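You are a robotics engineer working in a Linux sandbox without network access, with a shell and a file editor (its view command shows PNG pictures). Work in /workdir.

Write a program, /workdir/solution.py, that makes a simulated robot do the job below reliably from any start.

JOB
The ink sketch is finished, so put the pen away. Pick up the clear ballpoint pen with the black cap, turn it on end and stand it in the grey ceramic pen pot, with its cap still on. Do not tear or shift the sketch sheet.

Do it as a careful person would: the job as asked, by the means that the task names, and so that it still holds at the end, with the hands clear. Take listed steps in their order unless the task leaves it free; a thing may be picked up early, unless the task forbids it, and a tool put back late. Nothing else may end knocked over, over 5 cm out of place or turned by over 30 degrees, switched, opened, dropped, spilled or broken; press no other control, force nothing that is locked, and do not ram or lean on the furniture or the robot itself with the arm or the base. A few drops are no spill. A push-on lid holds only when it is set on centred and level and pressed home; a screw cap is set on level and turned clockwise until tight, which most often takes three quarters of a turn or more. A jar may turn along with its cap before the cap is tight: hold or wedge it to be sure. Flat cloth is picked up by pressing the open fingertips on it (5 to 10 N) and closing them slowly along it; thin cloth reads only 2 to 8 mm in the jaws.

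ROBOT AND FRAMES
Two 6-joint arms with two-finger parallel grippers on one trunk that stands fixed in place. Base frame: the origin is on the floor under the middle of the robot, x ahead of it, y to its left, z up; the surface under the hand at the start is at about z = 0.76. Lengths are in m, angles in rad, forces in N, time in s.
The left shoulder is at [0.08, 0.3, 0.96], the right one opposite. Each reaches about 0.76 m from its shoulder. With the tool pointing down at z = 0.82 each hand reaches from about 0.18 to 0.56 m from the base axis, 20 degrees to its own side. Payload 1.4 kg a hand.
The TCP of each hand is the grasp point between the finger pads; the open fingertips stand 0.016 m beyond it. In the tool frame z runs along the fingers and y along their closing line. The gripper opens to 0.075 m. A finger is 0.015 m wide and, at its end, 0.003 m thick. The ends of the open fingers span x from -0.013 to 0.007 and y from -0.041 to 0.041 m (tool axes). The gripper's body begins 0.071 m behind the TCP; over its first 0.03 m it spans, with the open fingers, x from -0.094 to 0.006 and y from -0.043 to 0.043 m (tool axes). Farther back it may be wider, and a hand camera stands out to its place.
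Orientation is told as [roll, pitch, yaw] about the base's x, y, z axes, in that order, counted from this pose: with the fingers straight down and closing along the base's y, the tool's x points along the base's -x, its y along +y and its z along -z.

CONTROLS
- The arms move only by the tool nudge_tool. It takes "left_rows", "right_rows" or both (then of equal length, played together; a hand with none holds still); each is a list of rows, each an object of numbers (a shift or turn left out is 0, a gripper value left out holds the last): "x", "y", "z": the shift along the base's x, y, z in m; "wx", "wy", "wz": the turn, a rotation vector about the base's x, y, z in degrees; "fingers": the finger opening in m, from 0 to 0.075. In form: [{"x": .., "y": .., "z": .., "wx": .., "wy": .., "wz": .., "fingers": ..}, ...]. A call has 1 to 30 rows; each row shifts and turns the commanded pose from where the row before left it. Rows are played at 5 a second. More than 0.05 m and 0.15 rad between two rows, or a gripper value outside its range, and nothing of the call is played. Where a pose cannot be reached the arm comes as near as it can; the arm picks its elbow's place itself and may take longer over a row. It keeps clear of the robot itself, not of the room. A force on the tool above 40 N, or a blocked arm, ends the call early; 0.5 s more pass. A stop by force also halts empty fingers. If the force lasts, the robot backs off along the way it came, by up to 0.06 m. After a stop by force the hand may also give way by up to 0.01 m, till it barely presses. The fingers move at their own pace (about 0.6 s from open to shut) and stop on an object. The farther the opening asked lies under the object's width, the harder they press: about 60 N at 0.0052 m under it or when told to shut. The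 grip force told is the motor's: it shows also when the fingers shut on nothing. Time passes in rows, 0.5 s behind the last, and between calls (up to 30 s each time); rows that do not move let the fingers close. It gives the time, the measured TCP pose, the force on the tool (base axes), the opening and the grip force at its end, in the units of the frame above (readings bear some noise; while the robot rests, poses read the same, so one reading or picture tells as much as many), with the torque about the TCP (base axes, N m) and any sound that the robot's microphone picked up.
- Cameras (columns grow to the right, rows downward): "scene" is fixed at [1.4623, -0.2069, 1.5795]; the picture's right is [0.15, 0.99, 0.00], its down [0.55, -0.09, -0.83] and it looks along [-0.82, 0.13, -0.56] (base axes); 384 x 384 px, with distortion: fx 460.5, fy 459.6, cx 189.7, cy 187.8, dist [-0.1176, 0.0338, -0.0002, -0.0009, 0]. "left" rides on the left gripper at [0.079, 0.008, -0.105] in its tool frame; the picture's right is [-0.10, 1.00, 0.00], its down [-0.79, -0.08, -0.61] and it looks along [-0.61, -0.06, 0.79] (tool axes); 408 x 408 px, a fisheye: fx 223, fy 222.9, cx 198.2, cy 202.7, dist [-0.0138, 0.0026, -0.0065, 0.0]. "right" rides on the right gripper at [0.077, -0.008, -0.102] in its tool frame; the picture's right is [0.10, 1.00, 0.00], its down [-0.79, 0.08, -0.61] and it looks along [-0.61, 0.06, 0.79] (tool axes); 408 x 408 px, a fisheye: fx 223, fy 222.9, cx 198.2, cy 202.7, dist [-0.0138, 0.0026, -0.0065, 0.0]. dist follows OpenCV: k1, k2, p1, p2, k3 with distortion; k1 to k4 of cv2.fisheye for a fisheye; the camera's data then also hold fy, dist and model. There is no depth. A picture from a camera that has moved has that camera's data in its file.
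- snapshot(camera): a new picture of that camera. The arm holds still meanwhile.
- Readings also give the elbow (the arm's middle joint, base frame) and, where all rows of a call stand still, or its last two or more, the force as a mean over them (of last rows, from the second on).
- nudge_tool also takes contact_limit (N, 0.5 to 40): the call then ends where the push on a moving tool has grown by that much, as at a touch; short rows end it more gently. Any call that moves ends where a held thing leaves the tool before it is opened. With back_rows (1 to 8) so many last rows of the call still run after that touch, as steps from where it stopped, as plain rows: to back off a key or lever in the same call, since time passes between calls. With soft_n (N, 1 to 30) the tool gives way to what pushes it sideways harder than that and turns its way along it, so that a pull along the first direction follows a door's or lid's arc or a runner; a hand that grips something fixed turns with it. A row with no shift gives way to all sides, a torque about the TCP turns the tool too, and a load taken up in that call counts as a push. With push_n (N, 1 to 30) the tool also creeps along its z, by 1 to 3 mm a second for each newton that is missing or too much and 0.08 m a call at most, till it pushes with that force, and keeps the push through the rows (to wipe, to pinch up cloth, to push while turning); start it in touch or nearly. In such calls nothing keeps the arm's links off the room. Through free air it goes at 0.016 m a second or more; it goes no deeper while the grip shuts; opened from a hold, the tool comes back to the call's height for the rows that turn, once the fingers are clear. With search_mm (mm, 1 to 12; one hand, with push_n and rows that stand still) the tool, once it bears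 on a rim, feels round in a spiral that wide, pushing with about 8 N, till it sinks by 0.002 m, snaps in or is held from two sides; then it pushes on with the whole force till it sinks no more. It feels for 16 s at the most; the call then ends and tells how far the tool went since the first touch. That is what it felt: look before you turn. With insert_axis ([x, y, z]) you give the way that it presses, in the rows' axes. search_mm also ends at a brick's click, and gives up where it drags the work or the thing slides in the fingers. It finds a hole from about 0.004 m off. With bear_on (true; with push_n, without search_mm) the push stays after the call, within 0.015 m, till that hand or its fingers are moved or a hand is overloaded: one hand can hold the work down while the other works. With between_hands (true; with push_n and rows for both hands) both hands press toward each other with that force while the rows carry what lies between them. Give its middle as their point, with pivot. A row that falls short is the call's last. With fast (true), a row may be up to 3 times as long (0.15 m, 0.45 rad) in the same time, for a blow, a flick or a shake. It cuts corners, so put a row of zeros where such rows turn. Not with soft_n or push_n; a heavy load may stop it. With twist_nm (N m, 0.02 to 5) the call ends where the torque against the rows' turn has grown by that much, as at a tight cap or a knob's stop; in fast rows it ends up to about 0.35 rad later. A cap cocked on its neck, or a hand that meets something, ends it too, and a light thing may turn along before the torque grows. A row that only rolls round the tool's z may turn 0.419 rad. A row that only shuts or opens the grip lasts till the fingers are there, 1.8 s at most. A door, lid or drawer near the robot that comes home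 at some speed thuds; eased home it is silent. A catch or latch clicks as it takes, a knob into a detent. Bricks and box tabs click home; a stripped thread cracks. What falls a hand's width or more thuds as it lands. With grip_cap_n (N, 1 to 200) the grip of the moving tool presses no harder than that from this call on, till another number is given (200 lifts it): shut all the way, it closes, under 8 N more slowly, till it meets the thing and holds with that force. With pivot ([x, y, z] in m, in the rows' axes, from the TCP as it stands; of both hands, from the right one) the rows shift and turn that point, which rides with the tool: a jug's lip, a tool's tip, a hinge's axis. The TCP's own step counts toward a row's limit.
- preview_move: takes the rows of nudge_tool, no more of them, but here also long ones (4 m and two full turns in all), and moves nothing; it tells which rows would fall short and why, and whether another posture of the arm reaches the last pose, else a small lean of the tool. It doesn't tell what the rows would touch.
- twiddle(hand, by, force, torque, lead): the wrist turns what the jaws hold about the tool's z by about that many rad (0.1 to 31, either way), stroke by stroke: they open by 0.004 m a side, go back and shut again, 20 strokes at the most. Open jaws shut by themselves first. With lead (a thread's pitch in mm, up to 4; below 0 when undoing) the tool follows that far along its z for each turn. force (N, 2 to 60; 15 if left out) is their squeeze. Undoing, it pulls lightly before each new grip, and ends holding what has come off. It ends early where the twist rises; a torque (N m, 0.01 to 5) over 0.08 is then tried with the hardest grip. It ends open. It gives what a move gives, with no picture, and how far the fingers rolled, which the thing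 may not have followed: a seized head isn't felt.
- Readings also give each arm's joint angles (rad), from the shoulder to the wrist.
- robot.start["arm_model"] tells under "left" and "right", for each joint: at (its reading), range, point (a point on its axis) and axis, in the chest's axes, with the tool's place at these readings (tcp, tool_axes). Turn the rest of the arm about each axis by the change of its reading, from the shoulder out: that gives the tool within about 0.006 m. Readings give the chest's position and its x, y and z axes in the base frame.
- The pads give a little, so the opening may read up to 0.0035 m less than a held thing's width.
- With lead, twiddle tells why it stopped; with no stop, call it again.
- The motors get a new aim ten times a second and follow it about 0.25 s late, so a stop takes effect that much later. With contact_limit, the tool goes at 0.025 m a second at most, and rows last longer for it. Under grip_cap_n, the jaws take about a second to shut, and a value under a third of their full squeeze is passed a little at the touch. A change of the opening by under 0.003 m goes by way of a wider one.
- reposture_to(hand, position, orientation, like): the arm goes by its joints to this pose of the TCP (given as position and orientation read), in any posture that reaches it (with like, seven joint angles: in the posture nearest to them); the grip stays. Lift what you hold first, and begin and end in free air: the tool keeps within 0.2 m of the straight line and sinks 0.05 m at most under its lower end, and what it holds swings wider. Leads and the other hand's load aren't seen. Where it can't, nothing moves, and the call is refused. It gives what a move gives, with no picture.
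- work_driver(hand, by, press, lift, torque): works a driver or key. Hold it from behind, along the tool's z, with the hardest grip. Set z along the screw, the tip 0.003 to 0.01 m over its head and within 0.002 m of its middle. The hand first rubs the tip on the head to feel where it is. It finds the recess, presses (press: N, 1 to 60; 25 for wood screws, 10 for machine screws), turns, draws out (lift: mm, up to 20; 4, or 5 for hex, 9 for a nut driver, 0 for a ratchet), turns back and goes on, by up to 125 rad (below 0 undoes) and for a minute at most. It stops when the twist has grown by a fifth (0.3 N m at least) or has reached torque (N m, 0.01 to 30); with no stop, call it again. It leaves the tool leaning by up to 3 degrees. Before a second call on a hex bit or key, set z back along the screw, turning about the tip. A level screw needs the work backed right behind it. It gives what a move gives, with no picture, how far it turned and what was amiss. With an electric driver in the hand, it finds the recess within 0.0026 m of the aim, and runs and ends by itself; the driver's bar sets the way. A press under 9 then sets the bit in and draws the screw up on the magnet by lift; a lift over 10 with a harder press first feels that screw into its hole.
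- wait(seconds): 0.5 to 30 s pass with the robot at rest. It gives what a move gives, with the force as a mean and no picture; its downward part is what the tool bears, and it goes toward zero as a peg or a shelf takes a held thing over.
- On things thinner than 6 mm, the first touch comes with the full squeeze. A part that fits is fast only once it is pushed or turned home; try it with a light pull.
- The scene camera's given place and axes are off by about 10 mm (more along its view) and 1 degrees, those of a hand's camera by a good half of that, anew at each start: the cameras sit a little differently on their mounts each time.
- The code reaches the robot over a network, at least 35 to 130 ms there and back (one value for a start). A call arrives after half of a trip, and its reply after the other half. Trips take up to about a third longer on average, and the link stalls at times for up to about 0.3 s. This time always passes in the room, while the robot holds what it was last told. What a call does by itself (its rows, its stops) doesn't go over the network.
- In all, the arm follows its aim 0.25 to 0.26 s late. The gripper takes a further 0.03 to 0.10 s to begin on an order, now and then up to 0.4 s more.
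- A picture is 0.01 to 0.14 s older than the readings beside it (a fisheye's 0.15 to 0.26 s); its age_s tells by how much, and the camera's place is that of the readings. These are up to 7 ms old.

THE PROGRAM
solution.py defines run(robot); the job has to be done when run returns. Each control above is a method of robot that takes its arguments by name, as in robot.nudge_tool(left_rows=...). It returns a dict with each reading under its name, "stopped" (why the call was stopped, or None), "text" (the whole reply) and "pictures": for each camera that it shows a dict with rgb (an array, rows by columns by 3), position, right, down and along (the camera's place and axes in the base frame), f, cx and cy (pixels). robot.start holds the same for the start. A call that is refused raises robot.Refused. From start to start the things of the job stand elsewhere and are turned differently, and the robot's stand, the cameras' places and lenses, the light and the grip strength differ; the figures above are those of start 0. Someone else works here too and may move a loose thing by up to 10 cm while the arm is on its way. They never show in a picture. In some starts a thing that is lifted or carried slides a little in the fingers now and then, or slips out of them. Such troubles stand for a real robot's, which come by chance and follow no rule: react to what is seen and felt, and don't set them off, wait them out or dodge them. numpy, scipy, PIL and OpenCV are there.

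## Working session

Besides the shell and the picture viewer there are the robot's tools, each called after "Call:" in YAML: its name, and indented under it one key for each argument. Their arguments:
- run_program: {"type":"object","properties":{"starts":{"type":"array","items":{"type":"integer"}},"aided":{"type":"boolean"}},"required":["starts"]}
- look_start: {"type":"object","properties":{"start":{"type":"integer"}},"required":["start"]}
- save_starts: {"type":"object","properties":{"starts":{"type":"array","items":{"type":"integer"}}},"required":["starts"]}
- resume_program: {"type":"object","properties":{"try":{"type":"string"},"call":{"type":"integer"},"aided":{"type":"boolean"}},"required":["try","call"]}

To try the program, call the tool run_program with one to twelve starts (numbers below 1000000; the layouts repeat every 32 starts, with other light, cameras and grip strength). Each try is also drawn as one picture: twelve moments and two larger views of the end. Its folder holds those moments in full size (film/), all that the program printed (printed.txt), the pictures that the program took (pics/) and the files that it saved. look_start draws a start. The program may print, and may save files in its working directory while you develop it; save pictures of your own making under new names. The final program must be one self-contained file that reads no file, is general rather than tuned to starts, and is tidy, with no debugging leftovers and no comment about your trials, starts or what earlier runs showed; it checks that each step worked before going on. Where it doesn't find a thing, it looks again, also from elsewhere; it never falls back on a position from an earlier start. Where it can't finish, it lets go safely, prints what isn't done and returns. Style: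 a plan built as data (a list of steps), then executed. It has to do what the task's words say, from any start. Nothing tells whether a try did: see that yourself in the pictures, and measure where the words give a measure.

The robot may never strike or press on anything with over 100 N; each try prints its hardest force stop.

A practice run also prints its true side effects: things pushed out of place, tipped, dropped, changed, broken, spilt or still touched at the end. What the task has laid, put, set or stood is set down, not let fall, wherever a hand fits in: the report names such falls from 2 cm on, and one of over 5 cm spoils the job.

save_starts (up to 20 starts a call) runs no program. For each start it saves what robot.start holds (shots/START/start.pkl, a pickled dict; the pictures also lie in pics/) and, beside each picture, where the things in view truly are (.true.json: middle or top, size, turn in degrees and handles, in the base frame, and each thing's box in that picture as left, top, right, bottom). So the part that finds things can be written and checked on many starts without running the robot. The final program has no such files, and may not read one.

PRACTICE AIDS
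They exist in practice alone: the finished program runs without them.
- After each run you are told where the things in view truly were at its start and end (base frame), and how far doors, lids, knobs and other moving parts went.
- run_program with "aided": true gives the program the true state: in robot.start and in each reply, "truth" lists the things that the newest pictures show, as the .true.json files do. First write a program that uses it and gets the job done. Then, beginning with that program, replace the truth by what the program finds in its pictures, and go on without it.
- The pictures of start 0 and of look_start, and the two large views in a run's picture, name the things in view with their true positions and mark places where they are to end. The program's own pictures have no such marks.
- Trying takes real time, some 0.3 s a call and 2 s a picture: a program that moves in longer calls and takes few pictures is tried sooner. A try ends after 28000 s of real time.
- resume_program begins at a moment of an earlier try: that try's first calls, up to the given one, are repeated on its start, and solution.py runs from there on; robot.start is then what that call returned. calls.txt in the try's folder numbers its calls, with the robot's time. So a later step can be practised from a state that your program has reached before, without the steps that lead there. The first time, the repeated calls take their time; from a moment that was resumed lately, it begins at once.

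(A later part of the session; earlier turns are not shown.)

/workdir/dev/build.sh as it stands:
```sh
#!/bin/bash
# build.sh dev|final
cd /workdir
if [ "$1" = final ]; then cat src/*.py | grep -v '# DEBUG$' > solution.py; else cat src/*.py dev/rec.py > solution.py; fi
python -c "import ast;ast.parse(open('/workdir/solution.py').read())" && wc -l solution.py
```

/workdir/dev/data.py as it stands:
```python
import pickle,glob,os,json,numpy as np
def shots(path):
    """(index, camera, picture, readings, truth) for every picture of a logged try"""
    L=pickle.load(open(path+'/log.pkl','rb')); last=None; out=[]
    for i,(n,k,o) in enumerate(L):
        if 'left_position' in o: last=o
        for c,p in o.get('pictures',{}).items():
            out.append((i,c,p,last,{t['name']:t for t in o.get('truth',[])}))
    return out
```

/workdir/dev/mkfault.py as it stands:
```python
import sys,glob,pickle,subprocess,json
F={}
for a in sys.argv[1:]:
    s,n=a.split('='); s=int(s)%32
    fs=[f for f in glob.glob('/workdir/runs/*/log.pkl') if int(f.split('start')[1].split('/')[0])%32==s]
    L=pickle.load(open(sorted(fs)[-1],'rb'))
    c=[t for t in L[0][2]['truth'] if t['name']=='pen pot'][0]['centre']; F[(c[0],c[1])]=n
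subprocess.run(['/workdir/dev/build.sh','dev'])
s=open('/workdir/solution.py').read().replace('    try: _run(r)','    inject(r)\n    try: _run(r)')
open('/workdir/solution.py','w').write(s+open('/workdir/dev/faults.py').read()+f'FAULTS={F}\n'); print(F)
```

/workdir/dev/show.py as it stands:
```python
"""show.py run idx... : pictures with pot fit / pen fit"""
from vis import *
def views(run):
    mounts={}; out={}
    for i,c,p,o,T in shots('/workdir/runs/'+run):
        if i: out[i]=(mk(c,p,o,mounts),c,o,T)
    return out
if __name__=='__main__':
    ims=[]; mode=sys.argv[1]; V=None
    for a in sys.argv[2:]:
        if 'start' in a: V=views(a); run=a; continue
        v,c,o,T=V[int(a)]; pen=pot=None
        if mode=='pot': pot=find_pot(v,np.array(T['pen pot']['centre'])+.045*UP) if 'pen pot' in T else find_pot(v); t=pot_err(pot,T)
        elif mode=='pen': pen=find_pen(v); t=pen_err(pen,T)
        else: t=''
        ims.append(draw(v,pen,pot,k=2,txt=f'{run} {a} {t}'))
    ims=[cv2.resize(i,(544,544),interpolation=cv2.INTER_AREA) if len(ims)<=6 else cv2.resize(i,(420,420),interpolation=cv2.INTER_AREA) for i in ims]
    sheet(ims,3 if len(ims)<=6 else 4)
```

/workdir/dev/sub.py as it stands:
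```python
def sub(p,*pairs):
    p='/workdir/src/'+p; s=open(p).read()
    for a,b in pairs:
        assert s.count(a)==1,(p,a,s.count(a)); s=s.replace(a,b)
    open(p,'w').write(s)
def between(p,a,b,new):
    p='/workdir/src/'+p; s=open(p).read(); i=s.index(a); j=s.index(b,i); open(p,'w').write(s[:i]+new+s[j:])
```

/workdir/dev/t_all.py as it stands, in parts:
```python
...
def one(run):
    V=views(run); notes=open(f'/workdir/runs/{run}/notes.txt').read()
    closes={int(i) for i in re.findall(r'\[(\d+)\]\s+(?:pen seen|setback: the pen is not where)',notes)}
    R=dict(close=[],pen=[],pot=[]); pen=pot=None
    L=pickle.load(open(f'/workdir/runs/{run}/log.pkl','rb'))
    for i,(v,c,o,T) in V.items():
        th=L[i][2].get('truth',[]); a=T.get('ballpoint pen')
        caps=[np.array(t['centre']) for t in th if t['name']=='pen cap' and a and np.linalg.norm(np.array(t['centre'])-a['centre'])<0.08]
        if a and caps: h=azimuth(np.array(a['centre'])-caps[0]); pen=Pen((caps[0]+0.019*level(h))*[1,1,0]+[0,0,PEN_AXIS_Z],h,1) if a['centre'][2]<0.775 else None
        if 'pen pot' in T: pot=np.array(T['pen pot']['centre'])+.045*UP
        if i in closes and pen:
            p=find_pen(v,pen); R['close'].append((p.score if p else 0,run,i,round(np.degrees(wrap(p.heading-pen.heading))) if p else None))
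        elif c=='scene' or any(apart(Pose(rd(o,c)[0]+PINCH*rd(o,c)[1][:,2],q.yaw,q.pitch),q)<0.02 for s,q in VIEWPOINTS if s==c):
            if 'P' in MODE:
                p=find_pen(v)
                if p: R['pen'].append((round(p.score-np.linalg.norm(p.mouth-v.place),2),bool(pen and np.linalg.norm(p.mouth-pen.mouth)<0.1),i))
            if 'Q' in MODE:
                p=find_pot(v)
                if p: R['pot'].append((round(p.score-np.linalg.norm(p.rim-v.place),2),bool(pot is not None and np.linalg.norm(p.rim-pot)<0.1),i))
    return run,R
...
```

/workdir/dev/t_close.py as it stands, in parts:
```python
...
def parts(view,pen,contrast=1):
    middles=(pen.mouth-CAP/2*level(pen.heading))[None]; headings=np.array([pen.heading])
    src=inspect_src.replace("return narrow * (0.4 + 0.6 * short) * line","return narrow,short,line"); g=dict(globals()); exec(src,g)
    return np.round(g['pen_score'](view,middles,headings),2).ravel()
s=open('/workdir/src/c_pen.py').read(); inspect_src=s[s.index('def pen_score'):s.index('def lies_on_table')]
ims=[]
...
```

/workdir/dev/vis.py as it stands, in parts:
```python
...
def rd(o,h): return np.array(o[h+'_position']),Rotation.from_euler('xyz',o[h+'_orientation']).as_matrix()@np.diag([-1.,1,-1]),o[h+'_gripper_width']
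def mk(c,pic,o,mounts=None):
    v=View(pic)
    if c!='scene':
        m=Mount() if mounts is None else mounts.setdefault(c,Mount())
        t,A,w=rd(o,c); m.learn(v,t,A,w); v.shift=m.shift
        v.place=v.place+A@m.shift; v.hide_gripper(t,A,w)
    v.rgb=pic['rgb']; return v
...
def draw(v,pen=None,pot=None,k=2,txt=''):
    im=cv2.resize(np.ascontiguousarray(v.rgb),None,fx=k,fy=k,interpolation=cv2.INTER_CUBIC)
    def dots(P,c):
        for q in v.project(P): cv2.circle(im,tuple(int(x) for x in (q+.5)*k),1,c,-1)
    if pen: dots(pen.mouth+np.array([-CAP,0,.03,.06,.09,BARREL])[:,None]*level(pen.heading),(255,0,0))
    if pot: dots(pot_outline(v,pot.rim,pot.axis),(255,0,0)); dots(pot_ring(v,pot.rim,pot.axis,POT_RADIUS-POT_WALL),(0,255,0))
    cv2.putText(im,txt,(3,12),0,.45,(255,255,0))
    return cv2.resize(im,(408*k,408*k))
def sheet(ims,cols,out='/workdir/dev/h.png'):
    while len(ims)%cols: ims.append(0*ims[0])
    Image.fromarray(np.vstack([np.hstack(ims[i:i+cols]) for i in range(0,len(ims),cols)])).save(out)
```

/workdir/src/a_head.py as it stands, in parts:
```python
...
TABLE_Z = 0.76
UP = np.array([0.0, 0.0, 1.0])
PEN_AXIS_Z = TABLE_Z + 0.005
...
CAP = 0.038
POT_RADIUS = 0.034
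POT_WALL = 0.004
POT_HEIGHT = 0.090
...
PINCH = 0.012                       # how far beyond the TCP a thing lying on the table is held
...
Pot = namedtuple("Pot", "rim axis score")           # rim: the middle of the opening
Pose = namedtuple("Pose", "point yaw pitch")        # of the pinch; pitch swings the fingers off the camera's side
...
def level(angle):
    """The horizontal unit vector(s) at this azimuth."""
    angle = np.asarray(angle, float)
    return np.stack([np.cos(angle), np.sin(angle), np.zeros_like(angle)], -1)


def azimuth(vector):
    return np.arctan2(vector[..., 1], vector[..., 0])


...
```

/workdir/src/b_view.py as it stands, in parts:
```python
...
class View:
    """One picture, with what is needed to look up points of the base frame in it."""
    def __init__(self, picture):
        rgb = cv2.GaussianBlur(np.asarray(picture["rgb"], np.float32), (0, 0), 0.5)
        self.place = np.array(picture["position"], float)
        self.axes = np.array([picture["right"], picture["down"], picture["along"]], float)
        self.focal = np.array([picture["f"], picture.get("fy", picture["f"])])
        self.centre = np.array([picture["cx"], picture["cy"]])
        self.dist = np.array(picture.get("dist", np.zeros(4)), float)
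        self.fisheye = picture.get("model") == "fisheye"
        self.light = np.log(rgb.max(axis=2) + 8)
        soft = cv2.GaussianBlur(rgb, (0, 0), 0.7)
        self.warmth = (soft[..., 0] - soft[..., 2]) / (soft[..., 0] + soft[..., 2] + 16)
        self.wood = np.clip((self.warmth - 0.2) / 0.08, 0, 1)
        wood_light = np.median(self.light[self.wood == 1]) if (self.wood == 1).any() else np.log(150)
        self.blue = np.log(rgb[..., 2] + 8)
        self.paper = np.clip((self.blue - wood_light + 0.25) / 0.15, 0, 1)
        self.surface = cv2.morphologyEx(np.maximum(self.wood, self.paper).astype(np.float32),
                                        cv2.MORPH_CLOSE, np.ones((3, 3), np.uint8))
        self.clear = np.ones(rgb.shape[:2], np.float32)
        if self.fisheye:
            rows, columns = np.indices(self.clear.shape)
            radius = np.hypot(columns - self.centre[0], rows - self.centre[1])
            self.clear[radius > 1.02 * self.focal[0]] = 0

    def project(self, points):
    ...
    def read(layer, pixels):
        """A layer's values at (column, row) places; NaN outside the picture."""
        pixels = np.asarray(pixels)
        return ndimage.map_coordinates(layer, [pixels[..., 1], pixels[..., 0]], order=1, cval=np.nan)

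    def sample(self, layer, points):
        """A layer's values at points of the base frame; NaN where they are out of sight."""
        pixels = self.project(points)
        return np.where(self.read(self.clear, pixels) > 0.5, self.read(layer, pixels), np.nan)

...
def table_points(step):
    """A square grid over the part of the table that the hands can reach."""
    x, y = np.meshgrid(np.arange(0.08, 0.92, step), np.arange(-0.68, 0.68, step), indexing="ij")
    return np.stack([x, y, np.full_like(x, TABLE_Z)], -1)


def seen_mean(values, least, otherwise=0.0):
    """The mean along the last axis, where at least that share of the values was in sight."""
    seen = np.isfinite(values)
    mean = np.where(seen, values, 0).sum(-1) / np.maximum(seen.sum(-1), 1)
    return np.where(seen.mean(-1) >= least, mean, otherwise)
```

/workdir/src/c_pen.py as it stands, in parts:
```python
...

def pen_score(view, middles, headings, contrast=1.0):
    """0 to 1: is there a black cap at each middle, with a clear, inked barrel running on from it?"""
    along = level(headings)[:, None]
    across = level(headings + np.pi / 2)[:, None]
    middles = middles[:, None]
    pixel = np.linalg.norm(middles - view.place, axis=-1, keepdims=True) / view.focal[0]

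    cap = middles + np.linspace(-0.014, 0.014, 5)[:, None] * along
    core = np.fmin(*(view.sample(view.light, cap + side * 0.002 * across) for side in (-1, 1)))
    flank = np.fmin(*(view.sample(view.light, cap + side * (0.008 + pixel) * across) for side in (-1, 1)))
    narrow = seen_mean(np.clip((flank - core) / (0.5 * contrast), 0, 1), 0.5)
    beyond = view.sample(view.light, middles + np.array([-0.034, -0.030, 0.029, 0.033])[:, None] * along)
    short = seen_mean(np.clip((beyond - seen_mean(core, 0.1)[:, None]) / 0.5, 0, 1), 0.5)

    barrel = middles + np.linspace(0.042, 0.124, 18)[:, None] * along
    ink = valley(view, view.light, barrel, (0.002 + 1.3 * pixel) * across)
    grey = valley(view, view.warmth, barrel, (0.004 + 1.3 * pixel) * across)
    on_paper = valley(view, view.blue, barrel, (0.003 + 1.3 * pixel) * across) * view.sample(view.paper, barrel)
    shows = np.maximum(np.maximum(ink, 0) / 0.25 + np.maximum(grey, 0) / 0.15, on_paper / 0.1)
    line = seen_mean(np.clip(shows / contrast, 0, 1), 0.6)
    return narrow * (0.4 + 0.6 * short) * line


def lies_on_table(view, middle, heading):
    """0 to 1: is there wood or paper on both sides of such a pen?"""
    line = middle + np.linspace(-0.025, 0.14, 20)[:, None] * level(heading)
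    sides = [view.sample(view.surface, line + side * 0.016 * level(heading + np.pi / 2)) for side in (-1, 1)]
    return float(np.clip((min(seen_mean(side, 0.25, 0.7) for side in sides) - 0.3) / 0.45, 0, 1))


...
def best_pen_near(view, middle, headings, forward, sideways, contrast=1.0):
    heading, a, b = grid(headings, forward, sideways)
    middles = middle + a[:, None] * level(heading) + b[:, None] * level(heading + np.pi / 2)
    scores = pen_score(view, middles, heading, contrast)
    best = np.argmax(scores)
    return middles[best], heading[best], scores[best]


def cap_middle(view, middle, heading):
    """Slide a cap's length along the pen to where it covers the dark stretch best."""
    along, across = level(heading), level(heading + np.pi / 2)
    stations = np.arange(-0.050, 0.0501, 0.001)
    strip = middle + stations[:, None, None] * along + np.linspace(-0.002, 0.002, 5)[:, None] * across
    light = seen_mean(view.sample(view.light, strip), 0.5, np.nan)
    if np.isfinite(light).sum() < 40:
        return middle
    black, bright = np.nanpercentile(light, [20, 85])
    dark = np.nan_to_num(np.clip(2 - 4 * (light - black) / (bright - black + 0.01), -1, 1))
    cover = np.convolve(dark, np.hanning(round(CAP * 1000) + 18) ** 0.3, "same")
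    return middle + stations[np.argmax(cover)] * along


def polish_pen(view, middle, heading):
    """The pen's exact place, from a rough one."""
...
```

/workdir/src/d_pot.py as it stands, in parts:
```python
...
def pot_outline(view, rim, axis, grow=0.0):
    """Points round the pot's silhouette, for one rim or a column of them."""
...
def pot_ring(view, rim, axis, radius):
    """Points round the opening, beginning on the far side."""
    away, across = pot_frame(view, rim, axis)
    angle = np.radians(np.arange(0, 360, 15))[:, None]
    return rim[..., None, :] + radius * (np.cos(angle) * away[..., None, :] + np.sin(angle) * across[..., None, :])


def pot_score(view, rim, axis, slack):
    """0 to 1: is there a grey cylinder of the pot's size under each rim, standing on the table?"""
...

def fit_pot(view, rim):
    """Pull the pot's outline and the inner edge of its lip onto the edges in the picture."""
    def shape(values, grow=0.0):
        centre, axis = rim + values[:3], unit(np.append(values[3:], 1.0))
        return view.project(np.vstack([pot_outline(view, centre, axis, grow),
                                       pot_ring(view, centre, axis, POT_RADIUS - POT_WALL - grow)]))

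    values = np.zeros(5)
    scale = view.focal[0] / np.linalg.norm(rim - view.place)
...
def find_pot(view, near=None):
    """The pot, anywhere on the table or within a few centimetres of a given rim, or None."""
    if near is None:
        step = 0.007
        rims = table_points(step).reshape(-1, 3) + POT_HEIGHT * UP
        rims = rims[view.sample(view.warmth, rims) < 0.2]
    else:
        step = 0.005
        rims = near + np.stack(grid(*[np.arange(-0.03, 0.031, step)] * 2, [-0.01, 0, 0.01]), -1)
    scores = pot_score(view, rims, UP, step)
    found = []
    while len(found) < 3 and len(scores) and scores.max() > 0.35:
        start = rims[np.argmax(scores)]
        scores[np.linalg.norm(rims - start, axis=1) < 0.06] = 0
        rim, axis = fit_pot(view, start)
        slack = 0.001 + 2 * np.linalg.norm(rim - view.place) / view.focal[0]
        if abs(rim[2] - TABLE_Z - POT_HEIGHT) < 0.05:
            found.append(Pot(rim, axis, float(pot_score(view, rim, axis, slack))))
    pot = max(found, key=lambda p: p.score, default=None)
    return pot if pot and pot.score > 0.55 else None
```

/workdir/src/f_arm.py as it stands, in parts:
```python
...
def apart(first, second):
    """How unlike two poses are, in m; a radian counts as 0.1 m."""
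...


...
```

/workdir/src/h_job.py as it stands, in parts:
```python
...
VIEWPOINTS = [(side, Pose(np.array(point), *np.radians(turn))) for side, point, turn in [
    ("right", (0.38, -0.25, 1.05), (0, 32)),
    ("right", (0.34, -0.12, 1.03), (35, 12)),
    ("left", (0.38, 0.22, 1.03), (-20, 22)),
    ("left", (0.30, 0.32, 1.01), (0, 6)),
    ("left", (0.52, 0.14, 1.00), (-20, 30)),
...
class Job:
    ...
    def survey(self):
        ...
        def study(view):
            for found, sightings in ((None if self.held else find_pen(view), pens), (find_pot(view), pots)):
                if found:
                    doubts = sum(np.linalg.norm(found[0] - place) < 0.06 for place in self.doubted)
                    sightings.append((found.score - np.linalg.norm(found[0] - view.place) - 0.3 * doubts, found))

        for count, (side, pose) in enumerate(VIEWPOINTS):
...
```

```bash
cd /workdir/dev; cat > t_cand.py <<'E'
"""collect fitted pot candidates (true / false) with their views"""
from show import *
from multiprocessing import Pool
def one(run):
    V=views(run); out=[]; pot=None
    for i,(v,c,o,T) in V.items():
        if 'pen pot' in T: pot=np.array(T['pen pot']['centre'])+.045*UP
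        if pot is None: continue
        if not(c=='scene' or any(apart(Pose(rd(o,c)[0]+PINCH*rd(o,c)[1][:,2],q.yaw,q.pitch),q)<0.02 for s,q in VIEWPOINTS if s==c) or (i>90 and rd(o,c)[1][2,2]>-0.65)): continue
        if run=='017_start13' and 222<i<370: continue
        step=0.007; rims=table_points(step).reshape(-1,3)+POT_HEIGHT*UP; rims=rims[v.sample(v.warmth,rims)<0.2]; sc=pot_score(v,rims,UP,step); cs=[]
        while len(cs)<3 and len(sc) and sc.max()>0.35:
            st=rims[np.argmax(sc)]; s0=sc.max(); sc[np.linalg.norm(rims-st,axis=1)<0.06]=0; rim,ax=fit_pot(v,st)
            cs.append((s0,rim,ax,np.linalg.norm(st-pot)<0.09))
        for k in('wood','blue','paper'): setattr(v,k,None)
        for k in('light','warmth','surface','clear'): setattr(v,k,getattr(v,k).astype(np.float32))
        if cs: out.append((run,i,v.__dict__,cs))
    return out
if __name__=='__main__':
    res=Pool(2).map(one,sys.argv[1:]); pickle.dump([x for r in res for x in r],open('/tmp/cands.pkl','wb'))
E
time python t_cand.py 015_start23 016_start23 017_start13 017_start16 017_start20 015_start20052 015_start5 016_start3011 016_start21 012_start18 016_start5002 017_start7 012_start19 016_start4004 012_start14 012_start3
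cat > t_feat.py <<'E'
from vis import *
D=pickle.load(open('/tmp/cands.pkl','rb')); rows=[]
def asview(d):
    v=View.__new__(View); v.__dict__=d; return v
def feats(v,rim,axis):
    d=np.linalg.norm(rim-v.place); px=d/v.focal[0]; slack=0.001+2*px
    lipv=v.sample(v.light,pot_ring(v,rim,axis,POT_RADIUS-POT_WALL/2))-v.sample(v.light,pot_ring(v,rim,axis,POT_RADIUS-POT_WALL-slack))
    out=pot_outline(v,rim,axis,slack+0.006)
    return d,float(pot_score(v,rim,axis,slack)),float(seen_mean(np.clip(lipv/0.2,0,1),0.2,0.5)),float(seen_mean(v.sample(v.surface,out[-11:]),0.3,0.8)),rim[2]-0.85,np.degrees(np.arccos(axis[2]))
if __name__=='__main__':
  for run,i,d,cs in D:
    v=asview(d)
    for s0,rim,ax,ok in cs: rows.append((ok,s0,*feats(v,rim,ax),run,i))
  for ok in(True,False):
    R=[r for r in rows if r[0]==ok and (ok or r[3]>0.55)]; A=np.array([r[1:8] for r in R]); print(ok,len(R),'coarse dist score lip foot dz tilt'); print(np.percentile(A,[0,5,25,50,75,95,100],axis=0).round(2))
    for r in sorted(R,key=lambda r:(1 if ok else -1)*r[3]*(0.5+r[4]))[:10]: print(np.round(r[1:8],2),*r[8:])
E
python t_feat.py
```

```text
True 201 coarse dist score lip foot dz tilt
[[ 0.37  0.08  0.    0.    0.38 -0.03  0.25]
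 [ 0.44  0.14  0.29  0.15  0.8  -0.02  0.85]
 [ 0.68  0.22  0.72  0.84  0.8  -0.01  2.9 ]
 [ 0.85  0.27  0.88  0.96  1.   -0.    4.05]
 [ 1.    0.46  1.    1.    1.    0.01  5.04]
 [ 1.    0.82  1.    1.    1.    0.02 12.62]
 [ 1.    0.99  1.    1.    1.    0.02 39.98]]
[0.56 0.25 0.   1.   0.8  0.   2.94] 017_start13 192
[ 0.58  0.25  0.    1.    0.8  -0.    3.01] 017_start13 217
[ 0.6   0.25  0.    1.    0.8  -0.    2.73] 017_start13 371
[ 0.45  0.19  0.    0.24  0.8  -0.01  2.11] 015_start20052 106
[ 0.38  0.66  0.    1.    1.   -0.02  1.82] 016_start5002 10
[ 0.37  0.74  0.    1.    1.   -0.01  2.42] 017_start7 58
[ 0.42  0.22  0.15  0.14  0.8  -0.01  5.49] 017_start13 107
[ 0.38  0.21  0.15  0.53  1.   -0.01 39.98] 016_start5002 116
[ 0.41  0.35  0.27  0.13  0.86 -0.01  0.25] 017_start20 123
[ 0.44  0.21  0.21  0.38  0.8  -0.02 31.47] 015_start20052 108
False 150 coarse dist score lip foot dz tilt
[[ 0.36  0.22  0.55  0.    0.68 -0.04  0.04]
 [ 0.52  0.26  0.56  0.02  0.76 -0.02  1.14]
 [ 0.62  0.51  0.6   0.26  0.83 -0.    2.21]
 [ 0.7   0.63  0.66  0.4   0.97  0.01  5.4 ]
 [ 0.79  0.75  0.75  0.49  1.    0.03 11.21]
 [ 0.86  1.02  0.84  0.68  1.    0.05 25.33]
 [ 0.99  1.14  1.    0.97  1.    0.05 44.53]]
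[0.99 0.65 1.   0.93 1.   0.03 3.03] 016_start21 8
[ 0.56  0.67  0.84  0.94  1.   -0.01  1.91] 017_start16 117
[ 0.79  0.92  0.77  0.79  1.   -0.    2.27] 012_start19 162
[ 0.69  1.14  0.72  0.74  0.96 -0.01 33.18] 012_start18 149
[ 0.76  1.14  0.71  0.75  0.96 -0.01 33.57] 012_start18 149
[0.6  0.92 0.6  0.97 0.99 0.   5.43] 012_start14 5
[ 0.41  0.74  1.    0.37  1.   -0.02  2.79] 017_start16 10
[ 0.65  0.67  0.81  0.54  0.98  0.02 20.  ] 017_start20 5
[0.85 0.59 0.76 0.58 1.   0.01 7.22] 017_start13 5
[ 0.78  0.69  0.81  0.52  1.    0.04 11.32] 017_start13 215
real	0m50.617s
user	1m28.545s
sys	0m5.147s
```

```bash
cd /workdir/dev; python - <<'E'
from sub import *
sub('d_pot.py',('''def fit_pot(view, rim):''','''def lip_score(view, rim, axis, slack):
    """0 to 1: is there a lip that is brighter than the opening it runs round?"""
    lip, within = (view.sample(view.light, pot_ring(view, rim, axis, POT_RADIUS - inset))
                   for inset in (POT_WALL / 2, POT_WALL + slack))
    return seen_mean(np.clip((lip - within) / 0.2, 0, 1), 0.2, 0.5)


def fit_pot(view, rim):'''),
('''            found.append(Pot(rim, axis, float(pot_score(view, rim, axis, slack))))
''','''            score = pot_score(view, rim, axis, slack) * min(0.4 + 0.8 * lip_score(view, rim, axis, slack), 1)
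            found.append(Pot(rim, axis, float(score)))
'''))
E
cat > t_near.py <<'E'
from show import *
from multiprocessing import Pool
import re
def one(run):
    V=views(run); notes=open(f'/workdir/runs/{run}/notes.txt').read(); out=[]; last=None
    for m in re.finditer(r'\[(\d+)\]\s+(?:pot seen \(array\(\[([^\]]*)\]\), ([\d.]+)|standing \(([\d.]+))',notes):
        i=int(m[1])
        if m[2]: last=np.array([float(x) for x in m[2].split(',')])
        if last is None: continue
        v=V[i][0]; p=find_pot(v,last)
        out.append((round(p.score,2) if p else 0,float(m[3] or m[4]),run,i,'stand' if m[4] else ''))
    return out
if __name__=='__main__':
    runs=[f.split('/')[-2] for pat in sys.argv[1:] for f in sorted(glob.glob(f'/workdir/runs/{pat}*/log.pkl'))]
    X=sorted(x for r in Pool(2).map(one,runs) for x in r if x[2]!='017_start13' or x[3]<170); print(len(X)); print(*X[:14],sep='\n')
E
python t_near.py 012 015 016 017 018; python t_all.py Q 015 016 017 | tail -1
```

```text
186
(0, 0.72, '017_start7', 184, '')
(0, 0.73, '017_start7', 204, '')
(0.58, 0.84, '017_start7', 163, '')
(0.59, 0.79, '018_start64269', 121, '')
(0.63, 0.71, '017_start13', 128, '')
(0.64, 0.78, '012_start7', 126, '')
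(0.68, 0.68, '015_start20052', 132, '')
(0.68, 0.87, '017_start15', 155, 'stand')
(0.68, 0.89, '017_start7', 232, 'stand')
(0.69, 0.78, '017_start13', 148, '')
(0.69, 0.84, '016_start2034', 154, 'stand')
(0.69, 0.86, '017_start13', 107, '')
(0.7, 0.85, '012_start13', 129, '')
(0.7, 0.86, '018_start64269', 101, '')
pot true 146 false 4 worst true [('15/23', 0.46), ('16/23', 0.47), ('15/20052', 0.55), ('15/5', 0.55)] best false [('16/23', 0.33), ('17/13', -0.1), ('15/1033', -9.0), ('15/14', -9.0)]
```

```bash
cd /workdir/dev; python - <<'E'
from sub import *
sub('d_pot.py',('''            score = pot_score(view, rim, axis, slack) * min(0.4 + 0.8 * lip_score(view, rim, axis, slack), 1)
''','''            score = pot_score(view, rim, axis, slack)
            if near is None:
                score *= min(0.4 + 0.8 * lip_score(view, rim, axis, slack), 1)
'''))
E
python - <<'E'
from show import *
ims=[]
for run in('016_start23','015_start23'):
  V=views(run)
  for i,(v,c,o,T) in V.items():
    if i<=10:
        q=find_pot(v); print(run,i,c,q and (q.rim.round(3),round(q.score,2),round(np.linalg.norm(q.rim-v.place),2)))
        if run[2]=='6': ims.append(cv2.resize(draw(v,None,q,txt=str(i)),(420,420),interpolation=cv2.INTER_AREA))
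sheet(ims,4)
E
```

```text
016_start23 3 right (array([ 0.708, -0.254,  0.834]), 1.0, np.float64(0.53))
016_start23 5 right (array([ 0.699, -0.264,  0.827]), 1.0, np.float64(0.54))
016_start23 8 left (array([0.339, 0.372, 0.875]), 0.59, np.float64(0.26))
016_start23 10 left (array([ 0.714, -0.272,  0.837]), 0.94, np.float64(0.83))
015_start23 3 right (array([ 0.711, -0.254,  0.834]), 1.0, np.float64(0.54))
015_start23 5 right (array([ 0.698, -0.264,  0.827]), 1.0, np.float64(0.54))
015_start23 8 left None
015_start23 10 left (array([ 0.713, -0.272,  0.836]), 0.94, np.float64(0.83))
```

View /workdir/dev/h.png

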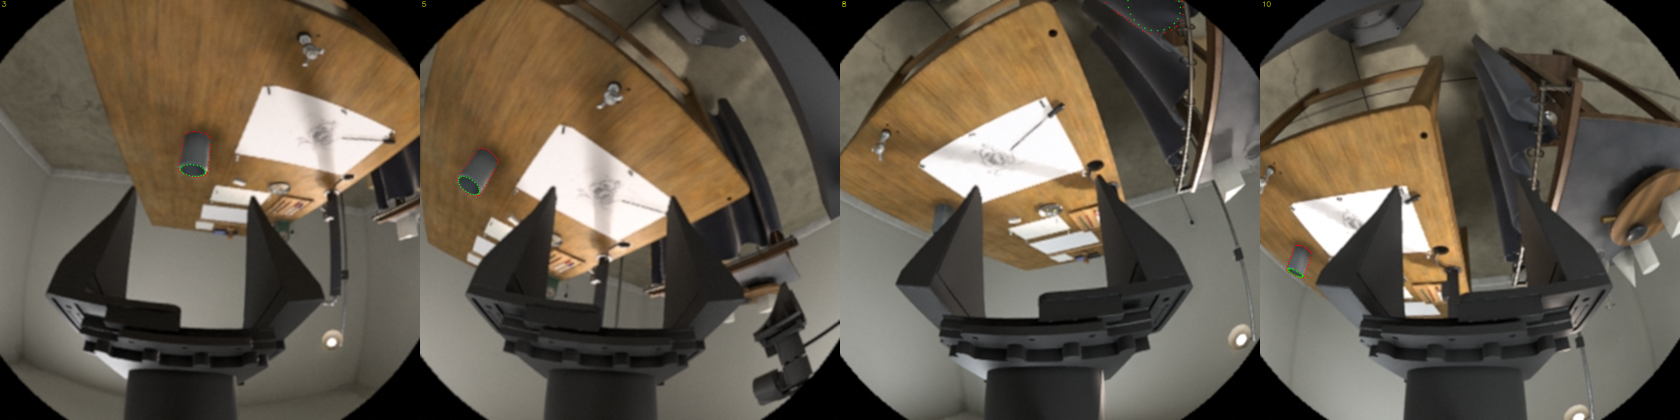

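```bash
cd /workdir/dev; python - <<'E'
from sub import *
sub('h_job.py',('''                    sightings.append((found.score - np.linalg.norm(found[0] - view.place) - 0.3 * doubts, found))
''','''                    trust = 2 * found.score - 1 - np.linalg.norm(found[0] - view.place) - 0.3 * doubts
                    sightings.append((trust, found))
'''))
sub('b_view.py',('''        soft = cv2''','''        self.matt = cv2.morphologyEx(self.light, cv2.MORPH_OPEN, np.ones((5, 5), np.uint8))     # without glints
        soft = cv2'''))
sub('c_pen.py',("core = np.fmin(*(view.sample(view.light, cap","core = np.fmin(*(view.sample(view.matt, cap"),
("light = seen_mean(view.sample(view.light, strip)","light = seen_mean(view.sample(view.matt, strip)"))
E
sed -i 's/round(p.score-np.linalg/round(2*p.score-1-np.linalg/' t_all.py; time python t_all.py P 012 015 016 017
```

```text
378 mean 0.961 [(0, '17/13', 376, None), (0, '17/13', 380, None), (0, '17/13', 384, None), (0, '17/13', 413, None), (0, '17/13', 446, None), (0, '17/13', 479, None), (0.55, '17/13', 475, -4), (0.61, '17/13', 404, -6), (0.64, '17/13', 95, -1), (0.71, '17/13', 442, -5), (0.74, '16/5002', 101, 2), (0.75, '15/20052', 94, 6), (0.75, '15/20052', 101, 6), (0.77, '17/3', 146, 2)]
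angle []
pen true 112 false 1 worst true [('15/14', 0.48), ('12/17', 0.5), ('12/3', 0.51), ('16/2034', 0.53)] best false [('17/13', -0.62), ('12/13', -9.0), ('12/14', -9.0), ('12/15', -9.0)]
real	2m34.492s
user	4m3.167s
sys	0m5.574s
```

```bash
cd /workdir/dev; python - <<'E'
from show import *
s=open('/workdir/src/c_pen.py').read(); S=s[s.index('def pen_score'):s.index('def lies_on_table')].replace("return narrow * (0.4 + 0.6 * short) * line","return narrow,short,line").replace('pen_score','pen_parts'); exec(S)
ims=[]
for run,idx in(('017_start13',(171,376,380,95)),('016_start5002',(101,)),('015_start20052',(94,)),('017_start3',(146,123))):
    V=views(run)
    for i in idx:
        v,c,o,T=V[i]; a=np.array(T['ballpoint pen']['centre']); b=np.array(T['pen cap']['centre'])
        if np.linalg.norm(a-b)>0.08: b=np.array([0.545,-0.278,0.765])
        h=azimuth(a-b)
        mid,hh,s=best_pen_near(v,b*[1,1,0]+PEN_AXIS_Z*UP,h+np.radians(np.arange(-9,9.1,1.5)),np.arange(-0.045,0.046,0.009),np.arange(-0.03,0.031,0.002))
        p=polish_pen(v,mid,hh); m2=p.mouth-CAP/2*level(p.heading)
        print(run,i,np.round(pen_parts(v,mid[None],np.array([hh])),2).ravel(),'polished',np.round(pen_parts(v,m2[None],np.array([p.heading])),2).ravel(),'shift',((m2-mid)@level(hh)*1e3).round())
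        q=v.project(m2+0.06*level(hh)).astype(int); k=3
        im=cv2.resize(np.ascontiguousarray(v.rgb),None,fx=k,fy=k,interpolation=cv2.INTER_CUBIC)
        for u in v.project(m2+np.array([-0.019,0.019,0.145])[:,None]*level(hh)): cv2.circle(im,tuple(int(x) for x in (u+.5)*k),3,(255,0,0),-1)
        im=cv2.copyMakeBorder(im,500,500,500,500,0); a=(q*k+500).astype(int)
        ims.append(im[a[1]-260:a[1]+260,a[0]-90:a[0]+90])
sheet(ims,8)
E
```

```text
017_start13 171 [0.92 0.98 0.68] polished [0.85 0.96 0.66] shift 3.0
017_start13 376 [0.8  1.   0.62] polished [0.68 0.92 0.51] shift 19.0
017_start13 380 [0.79 0.96 0.79] polished [0.36 0.96 0.68] shift 18.0
017_start13 95 [0.95 1.   0.75] polished [0.   1.   0.33] shift -7.0
016_start5002 101 [0.71 1.   0.9 ] polished [1.   1.   0.54] shift 1.0
015_start20052 94 [1.   1.   0.95] polished [1.   1.   0.75] shift 1.0
017_start3 146 [0.95 1.   0.77] polished [0.91 1.   0.85] shift 8.0
017_start3 123 [0.92 1.   0.8 ] polished [0.8  1.   0.97] shift 5.0
```

View /workdir/dev/h.png

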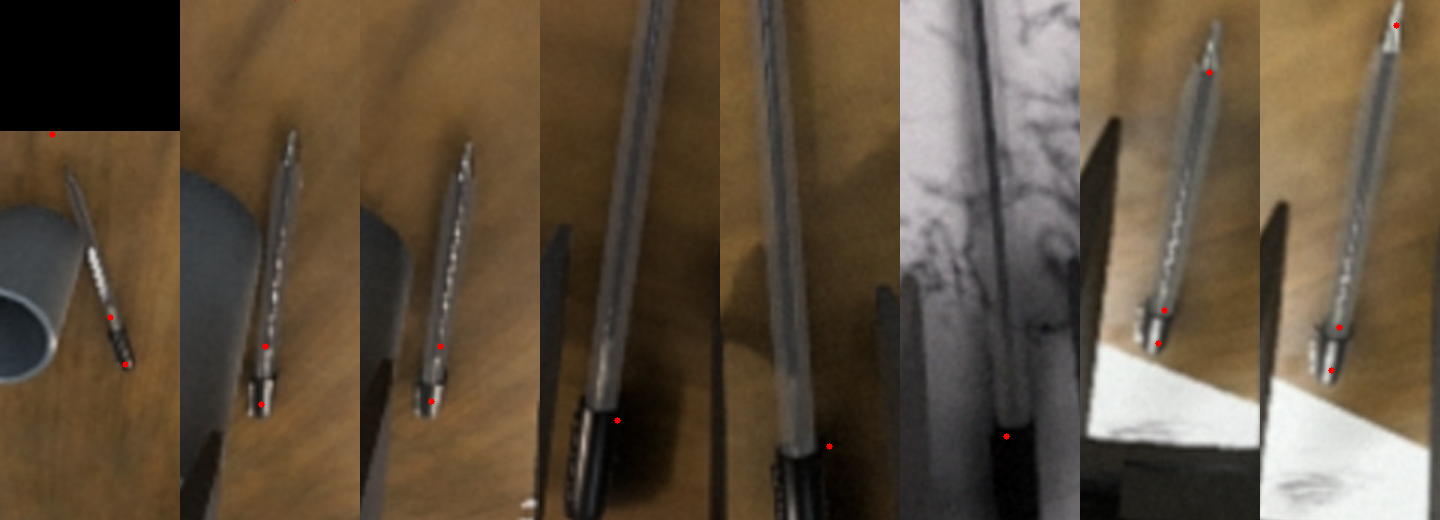

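```bash
cd /workdir/dev; python - <<'E'
from sub import *
sub('b_view.py',('''        self.matt = cv2.morphologyEx(self.light, cv2.MORPH_OPEN, np.ones((5, 5), np.uint8))     # without glints
''',''))
sub('c_pen.py',("view.sample(view.matt, cap","view.sample(view.light, cap"),("view.sample(view.matt, strip)","view.sample(view.light, strip)"))
E
ls ../shots | sort -n | tr '\n' ' '; cat t_weak.py | head -30
```

```text
0 1 2 3 4 5 6 7 8 9 10 11 12 13 14 15 16 17 18 19 20 21 22 23 from show import *
def parts(view,pen):
    middles=(pen.mouth-CAP/2*level(pen.heading))[None]; headings=np.array([pen.heading])
    along = level(headings)[:, None]; across = level(headings + np.pi / 2)[:, None]; middles = middles[:, None]
    pixel = np.linalg.norm(middles - view.place, axis=-1, keepdims=True) / view.focal[0]
    barrel = middles + np.linspace(0.042, 0.124, 18)[:, None] * along
    ink = valley(view, view.light, barrel, (0.002 + 1.3 * pixel) * across)
    return ink[0].round(2), np.exp(view.sample(view.light,barrel+0.008*across))[0].mean().round()-8
ims=[]
for a in sys.argv[1:]:
    if 'start' in a: V=views(a); run=a; continue
    v,c,o,T=list(V.values())[int(a)]
    if 'pen cap' not in T: continue
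    p,q=np.array(T['ballpoint pen']['centre']),np.array(T['pen cap']['centre']); h=azimuth(p-q)
    m,hh,s=best_pen_near(v,q*[1,1,0]+[0,0,PEN_AXIS_Z],h+np.radians(np.arange(-12,12.1,1.5)),np.arange(-.05,.051,.008),np.arange(-.05,.051,.002)); pen=polish_pen(v,m,hh)
    print(run,a,pen_err(pen,T),'table %.2f'%lies_on_table(v,m,hh),*parts(v,pen),pen_err(find_pen(v),T))
    u=v.project(pen.mouth+.04*level(pen.heading)).astype(int); im=np.pad(v.rgb,((80,80),(80,80),(0,0)))[u[1]+10:u[1]+150,u[0]+10:u[0]+150]
    ims.append(cv2.resize(np.ascontiguousarray(im),(400,400),interpolation=cv2.INTER_CUBIC))
sheet(ims,4)
```

Call:
save_starts:
  starts: [96000,96033,96066,96099,96132,96165,96198,96231,96264,96297,96330,96363,96396,96429,96462,96495,96528,96561,96594,96627]

```text
shots/96000: start.pkl, pics/000_scene.true.json, pics/000_right.true.json, pics/000_left.true.json
shots/96033: start.pkl, pics/000_scene.true.json, pics/000_right.true.json, pics/000_left.true.json
shots/96066: start.pkl, pics/000_scene.true.json, pics/000_right.true.json, pics/000_left.true.json
shots/96099: start.pkl, pics/000_scene.true.json, pics/000_right.true.json, pics/000_left.true.json
shots/96132: start.pkl, pics/000_scene.true.json, pics/000_right.true.json, pics/000_left.true.json
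shots/96165: start.pkl, pics/000_scene.true.json, pics/000_right.true.json, pics/000_left.true.json
shots/96198: start.pkl, pics/000_scene.true.json, pics/000_right.true.json, pics/000_left.true.json
shots/96231: start.pkl, pics/000_scene.true.json, pics/000_right.true.json, pics/000_left.true.json
shots/96264: start.pkl, pics/000_scene.true.json, pics/000_right.true.json, pics/000_left.true.json
shots/96297: start.pkl, pics/000_scene.true.json, pics/000_right.true.json, pics/000_left.true.json
shots/96330: start.pkl, pics/000_scene.true.json, pics/000_right.true.json, pics/000_left.true.json
shots/96363: start.pkl, pics/000_scene.true.json, pics/000_right.true.json, pics/000_left.true.json
shots/96396: start.pkl, pics/000_scene.true.json, pics/000_right.true.json, pics/000_left.true.json
shots/96429: start.pkl, pics/000_scene.true.json, pics/000_right.true.json, pics/000_left.true.json
shots/96462: start.pkl, pics/000_scene.true.json, pics/000_right.true.json, pics/000_left.true.json
shots/96495: start.pkl, pics/000_scene.true.json, pics/000_right.true.json, pics/000_left.true.json
shots/96528: start.pkl, pics/000_scene.true.json, pics/000_right.true.json, pics/000_left.true.json
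shots/96561: start.pkl, pics/000_scene.true.json, pics/000_right.true.json, pics/000_left.true.json
shots/96594: start.pkl, pics/000_scene.true.json, pics/000_right.true.json, pics/000_left.true.json
shots/96627: start.pkl, pics/000_scene.true.json, pics/000_right.true.json, pics/000_left.true.json
```

Call:
save_starts:
  starts: [128000,128033,128066,128099,128132,128165,128198,128231,128264,128297,128330,128363,128396,128429,128462,128495,128528,128561,128594,128627]

```text
shots/128000: start.pkl, pics/000_scene.true.json, pics/000_right.true.json, pics/000_left.true.json
shots/128033: start.pkl, pics/000_scene.true.json, pics/000_right.true.json, pics/000_left.true.json
shots/128066: start.pkl, pics/000_scene.true.json, pics/000_right.true.json, pics/000_left.true.json
shots/128099: start.pkl, pics/000_scene.true.json, pics/000_right.true.json, pics/000_left.true.json
shots/128132: start.pkl, pics/000_scene.true.json, pics/000_right.true.json, pics/000_left.true.json
shots/128165: start.pkl, pics/000_scene.true.json, pics/000_right.true.json, pics/000_left.true.json
shots/128198: start.pkl, pics/000_scene.true.json, pics/000_right.true.json, pics/000_left.true.json
shots/128231: start.pkl, pics/000_scene.true.json, pics/000_right.true.json, pics/000_left.true.json
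shots/128264: start.pkl, pics/000_scene.true.json, pics/000_right.true.json, pics/000_left.true.json
shots/128297: start.pkl, pics/000_scene.true.json, pics/000_right.true.json, pics/000_left.true.json
shots/128330: start.pkl, pics/000_scene.true.json, pics/000_right.true.json, pics/000_left.true.json
shots/128363: start.pkl, pics/000_scene.true.json, pics/000_right.true.json, pics/000_left.true.json
shots/128396: start.pkl, pics/000_scene.true.json, pics/000_right.true.json, pics/000_left.true.json
shots/128429: start.pkl, pics/000_scene.true.json, pics/000_right.true.json, pics/000_left.true.json
shots/128462: start.pkl, pics/000_scene.true.json, pics/000_right.true.json, pics/000_left.true.json
shots/128495: start.pkl, pics/000_scene.true.json, pics/000_right.true.json, pics/000_left.true.json
shots/128528: start.pkl, pics/000_scene.true.json, pics/000_right.true.json, pics/000_left.true.json
shots/128561: start.pkl, pics/000_scene.true.json, pics/000_right.true.json, pics/000_left.true.json
shots/128594: start.pkl, pics/000_scene.true.json, pics/000_right.true.json, pics/000_left.true.json
shots/128627: start.pkl, pics/000_scene.true.json, pics/000_right.true.json, pics/000_left.true.json
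```

Call:
save_starts:
  starts: [160020,160053,160086,160119,160132,160165,160198,160231,160264,160297,160330,160363,160396,160429,160462,160495,160528,160561,160594,160627]

```text
shots/160020: start.pkl, pics/000_scene.true.json, pics/000_right.true.json, pics/000_left.true.json
shots/160053: start.pkl, pics/000_scene.true.json, pics/000_right.true.json, pics/000_left.true.json
shots/160086: start.pkl, pics/000_scene.true.json, pics/000_right.true.json, pics/000_left.true.json
shots/160119: start.pkl, pics/000_scene.true.json, pics/000_right.true.json, pics/000_left.true.json
shots/160132: start.pkl, pics/000_scene.true.json, pics/000_right.true.json, pics/000_left.true.json
shots/160165: start.pkl, pics/000_scene.true.json, pics/000_right.true.json, pics/000_left.true.json
shots/160198: start.pkl, pics/000_scene.true.json, pics/000_right.true.json, pics/000_left.true.json
shots/160231: start.pkl, pics/000_scene.true.json, pics/000_right.true.json, pics/000_left.true.json
shots/160264: start.pkl, pics/000_scene.true.json, pics/000_right.true.json, pics/000_left.true.json
shots/160297: start.pkl, pics/000_scene.true.json, pics/000_right.true.json, pics/000_left.true.json
shots/160330: start.pkl, pics/000_scene.true.json, pics/000_right.true.json, pics/000_left.true.json
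shots/160363: start.pkl, pics/000_scene.true.json, pics/000_right.true.json, pics/000_left.true.json
shots/160396: start.pkl, pics/000_scene.true.json, pics/000_right.true.json, pics/000_left.true.json
shots/160429: start.pkl, pics/000_scene.true.json, pics/000_right.true.json, pics/000_left.true.json
shots/160462: start.pkl, pics/000_scene.true.json, pics/000_right.true.json, pics/000_left.true.json
shots/160495: start.pkl, pics/000_scene.true.json, pics/000_right.true.json, pics/000_left.true.json
shots/160528: start.pkl, pics/000_scene.true.json, pics/000_right.true.json, pics/000_left.true.json
shots/160561: start.pkl, pics/000_scene.true.json, pics/000_right.true.json, pics/000_left.true.json
shots/160594: start.pkl, pics/000_scene.true.json, pics/000_right.true.json, pics/000_left.true.json
shots/160627: start.pkl, pics/000_scene.true.json, pics/000_right.true.json, pics/000_left.true.json
```

```bash
cd /workdir/dev; cat > t_cast.py <<'E'
from vis import *
rows=[]
for s in sorted(map(int,os.listdir('/workdir/shots'))):
    d=pickle.load(open(f'/workdir/shots/{s}/start.pkl','rb'))
    T={t['name']:t for c in('scene','left','right') for t in json.load(open(f'/workdir/shots/{s}/pics/000_{c}.true.json'))['things']}
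    if 'wing nut' not in T: continue
    nut=np.array(T['wing nut']['centre'])*[1,1,0]+TABLE_Z*UP; turned=s%32 in(5,20)
    for c in('left','right'):
        v=mk(c,d['pictures'][c],d)
        w=v.warmth[(v.clear>0)]; l=np.exp(v.light[v.clear>0])-8; rgb=v.rgb[v.clear>0].astype(float)
        t,A,_=rd(d,c); f=v.project(t+np.array([[-0.01,sg*0.0375,-0.03] for sg in(-1,1)])@A.T)
        woodish=w>0.22
        rows.append((s,c[0],woodish.mean(),np.percentile(w[woodish],50) if woodish.any() else 0,np.median(l[woodish]) if woodish.any() else 0,float(np.mean(v.read(v.warmth,f))),np.percentile(l,99),float(np.std(cv2.Laplacian(v.light,cv2.CV_32F)[300:330,190:210]))))
for c in 'lr':
    R=[r for r in rows if r[1]==c]; A=np.array([r[2:] for r in R]); print(c,len(R),'share warmth bright fingerwarmth p99 grain'); print(np.percentile(A,[0,5,50,95,100],axis=0).round(2))
    for k,n in((1,'cold'),(2,'dark')): print(n,[(R[i][0],round(A[i,k],2)) for i in np.argsort(A[:,k])[:4]])
    for k,n in((3,'warm grey'),(2,'bright'),(5,'grain')): print(n,[(R[i][0],round(A[i,k],2)) for i in np.argsort(-A[:,k])[:4]])
E
python t_cast.py | sed 's/np.float64//g'
```

```text
l 84 share warmth bright fingerwarmth p99 grain
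[[  0.25   0.31  90.02  -0.07 210.89   0.06]
 [  0.29   0.32 104.63  -0.   229.91   0.12]
 [  0.35   0.36 141.94   0.07 254.43   0.24]
 [  0.41   0.39 179.41   0.11 255.     0.32]
 [  0.43   0.41 192.75   0.14 255.     0.46]]
cold [(128198, (0.31)), (128000, (0.31)), (128099, (0.32)), (96165, (0.32))]
dark [(5, (90.02)), (160165, (93.74)), (160020, (100.99)), (96165, (103.59))]
warm grey [(14, (0.14)), (96033, (0.11)), (2, (0.11)), (19, (0.11))]
bright [(128462, (192.75)), (128066, (192.19)), (160231, (185.44)), (0, (184.87))]
grain [(128198, (0.46)), (9, (0.38)), (0, (0.35)), (8, (0.33))]
r 84 share warmth bright fingerwarmth p99 grain
[[  0.17   0.29  85.97   0.02 147.87   0.02]
 [  0.2    0.3   94.39   0.04 186.11   0.08]
 [  0.63   0.34 115.83   0.09 254.74   0.21]
 [  0.71   0.38 143.33   0.15 254.99   0.31]
 [  0.73   0.39 158.4    0.16 255.     0.32]]
cold [(96132, (0.29)), (160561, (0.3)), (128363, (0.3)), (160297, (0.3))]
dark [(1, (85.97)), (12, (89.92)), (160396, (90.92)), (96132, (91.7))]
warm grey [(160132, (0.16)), (12, (0.16)), (160627, (0.16)), (96396, (0.15))]
bright [(96066, (158.4)), (96198, (151.64)), (3, (144.23)), (128000, (143.83))]
grain [(128528, (0.32)), (19, (0.32)), (96330, (0.32)), (160020, (0.31))]
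```

```bash
cd /workdir/dev; sed -i "s/    fs=\[f for f in glob.glob('\/workdir\/runs\/\*\/log.pkl') if /    fs=[f for f in glob.glob('\/workdir\/runs\/*\/log.pkl') if '\/018_' not in f and /" mkfault.py; python mkfault.py 7=giveup 3=nopot 15=drop:2:0.9 19=droppot:1
```

```text
1191 solution.py
{(0.475, -0.31): 'giveup', (0.526, -0.393): 'nopot', (0.497, -0.264): 'drop:2:0.9', (0.567, -0.259): 'droppot:1'}
```

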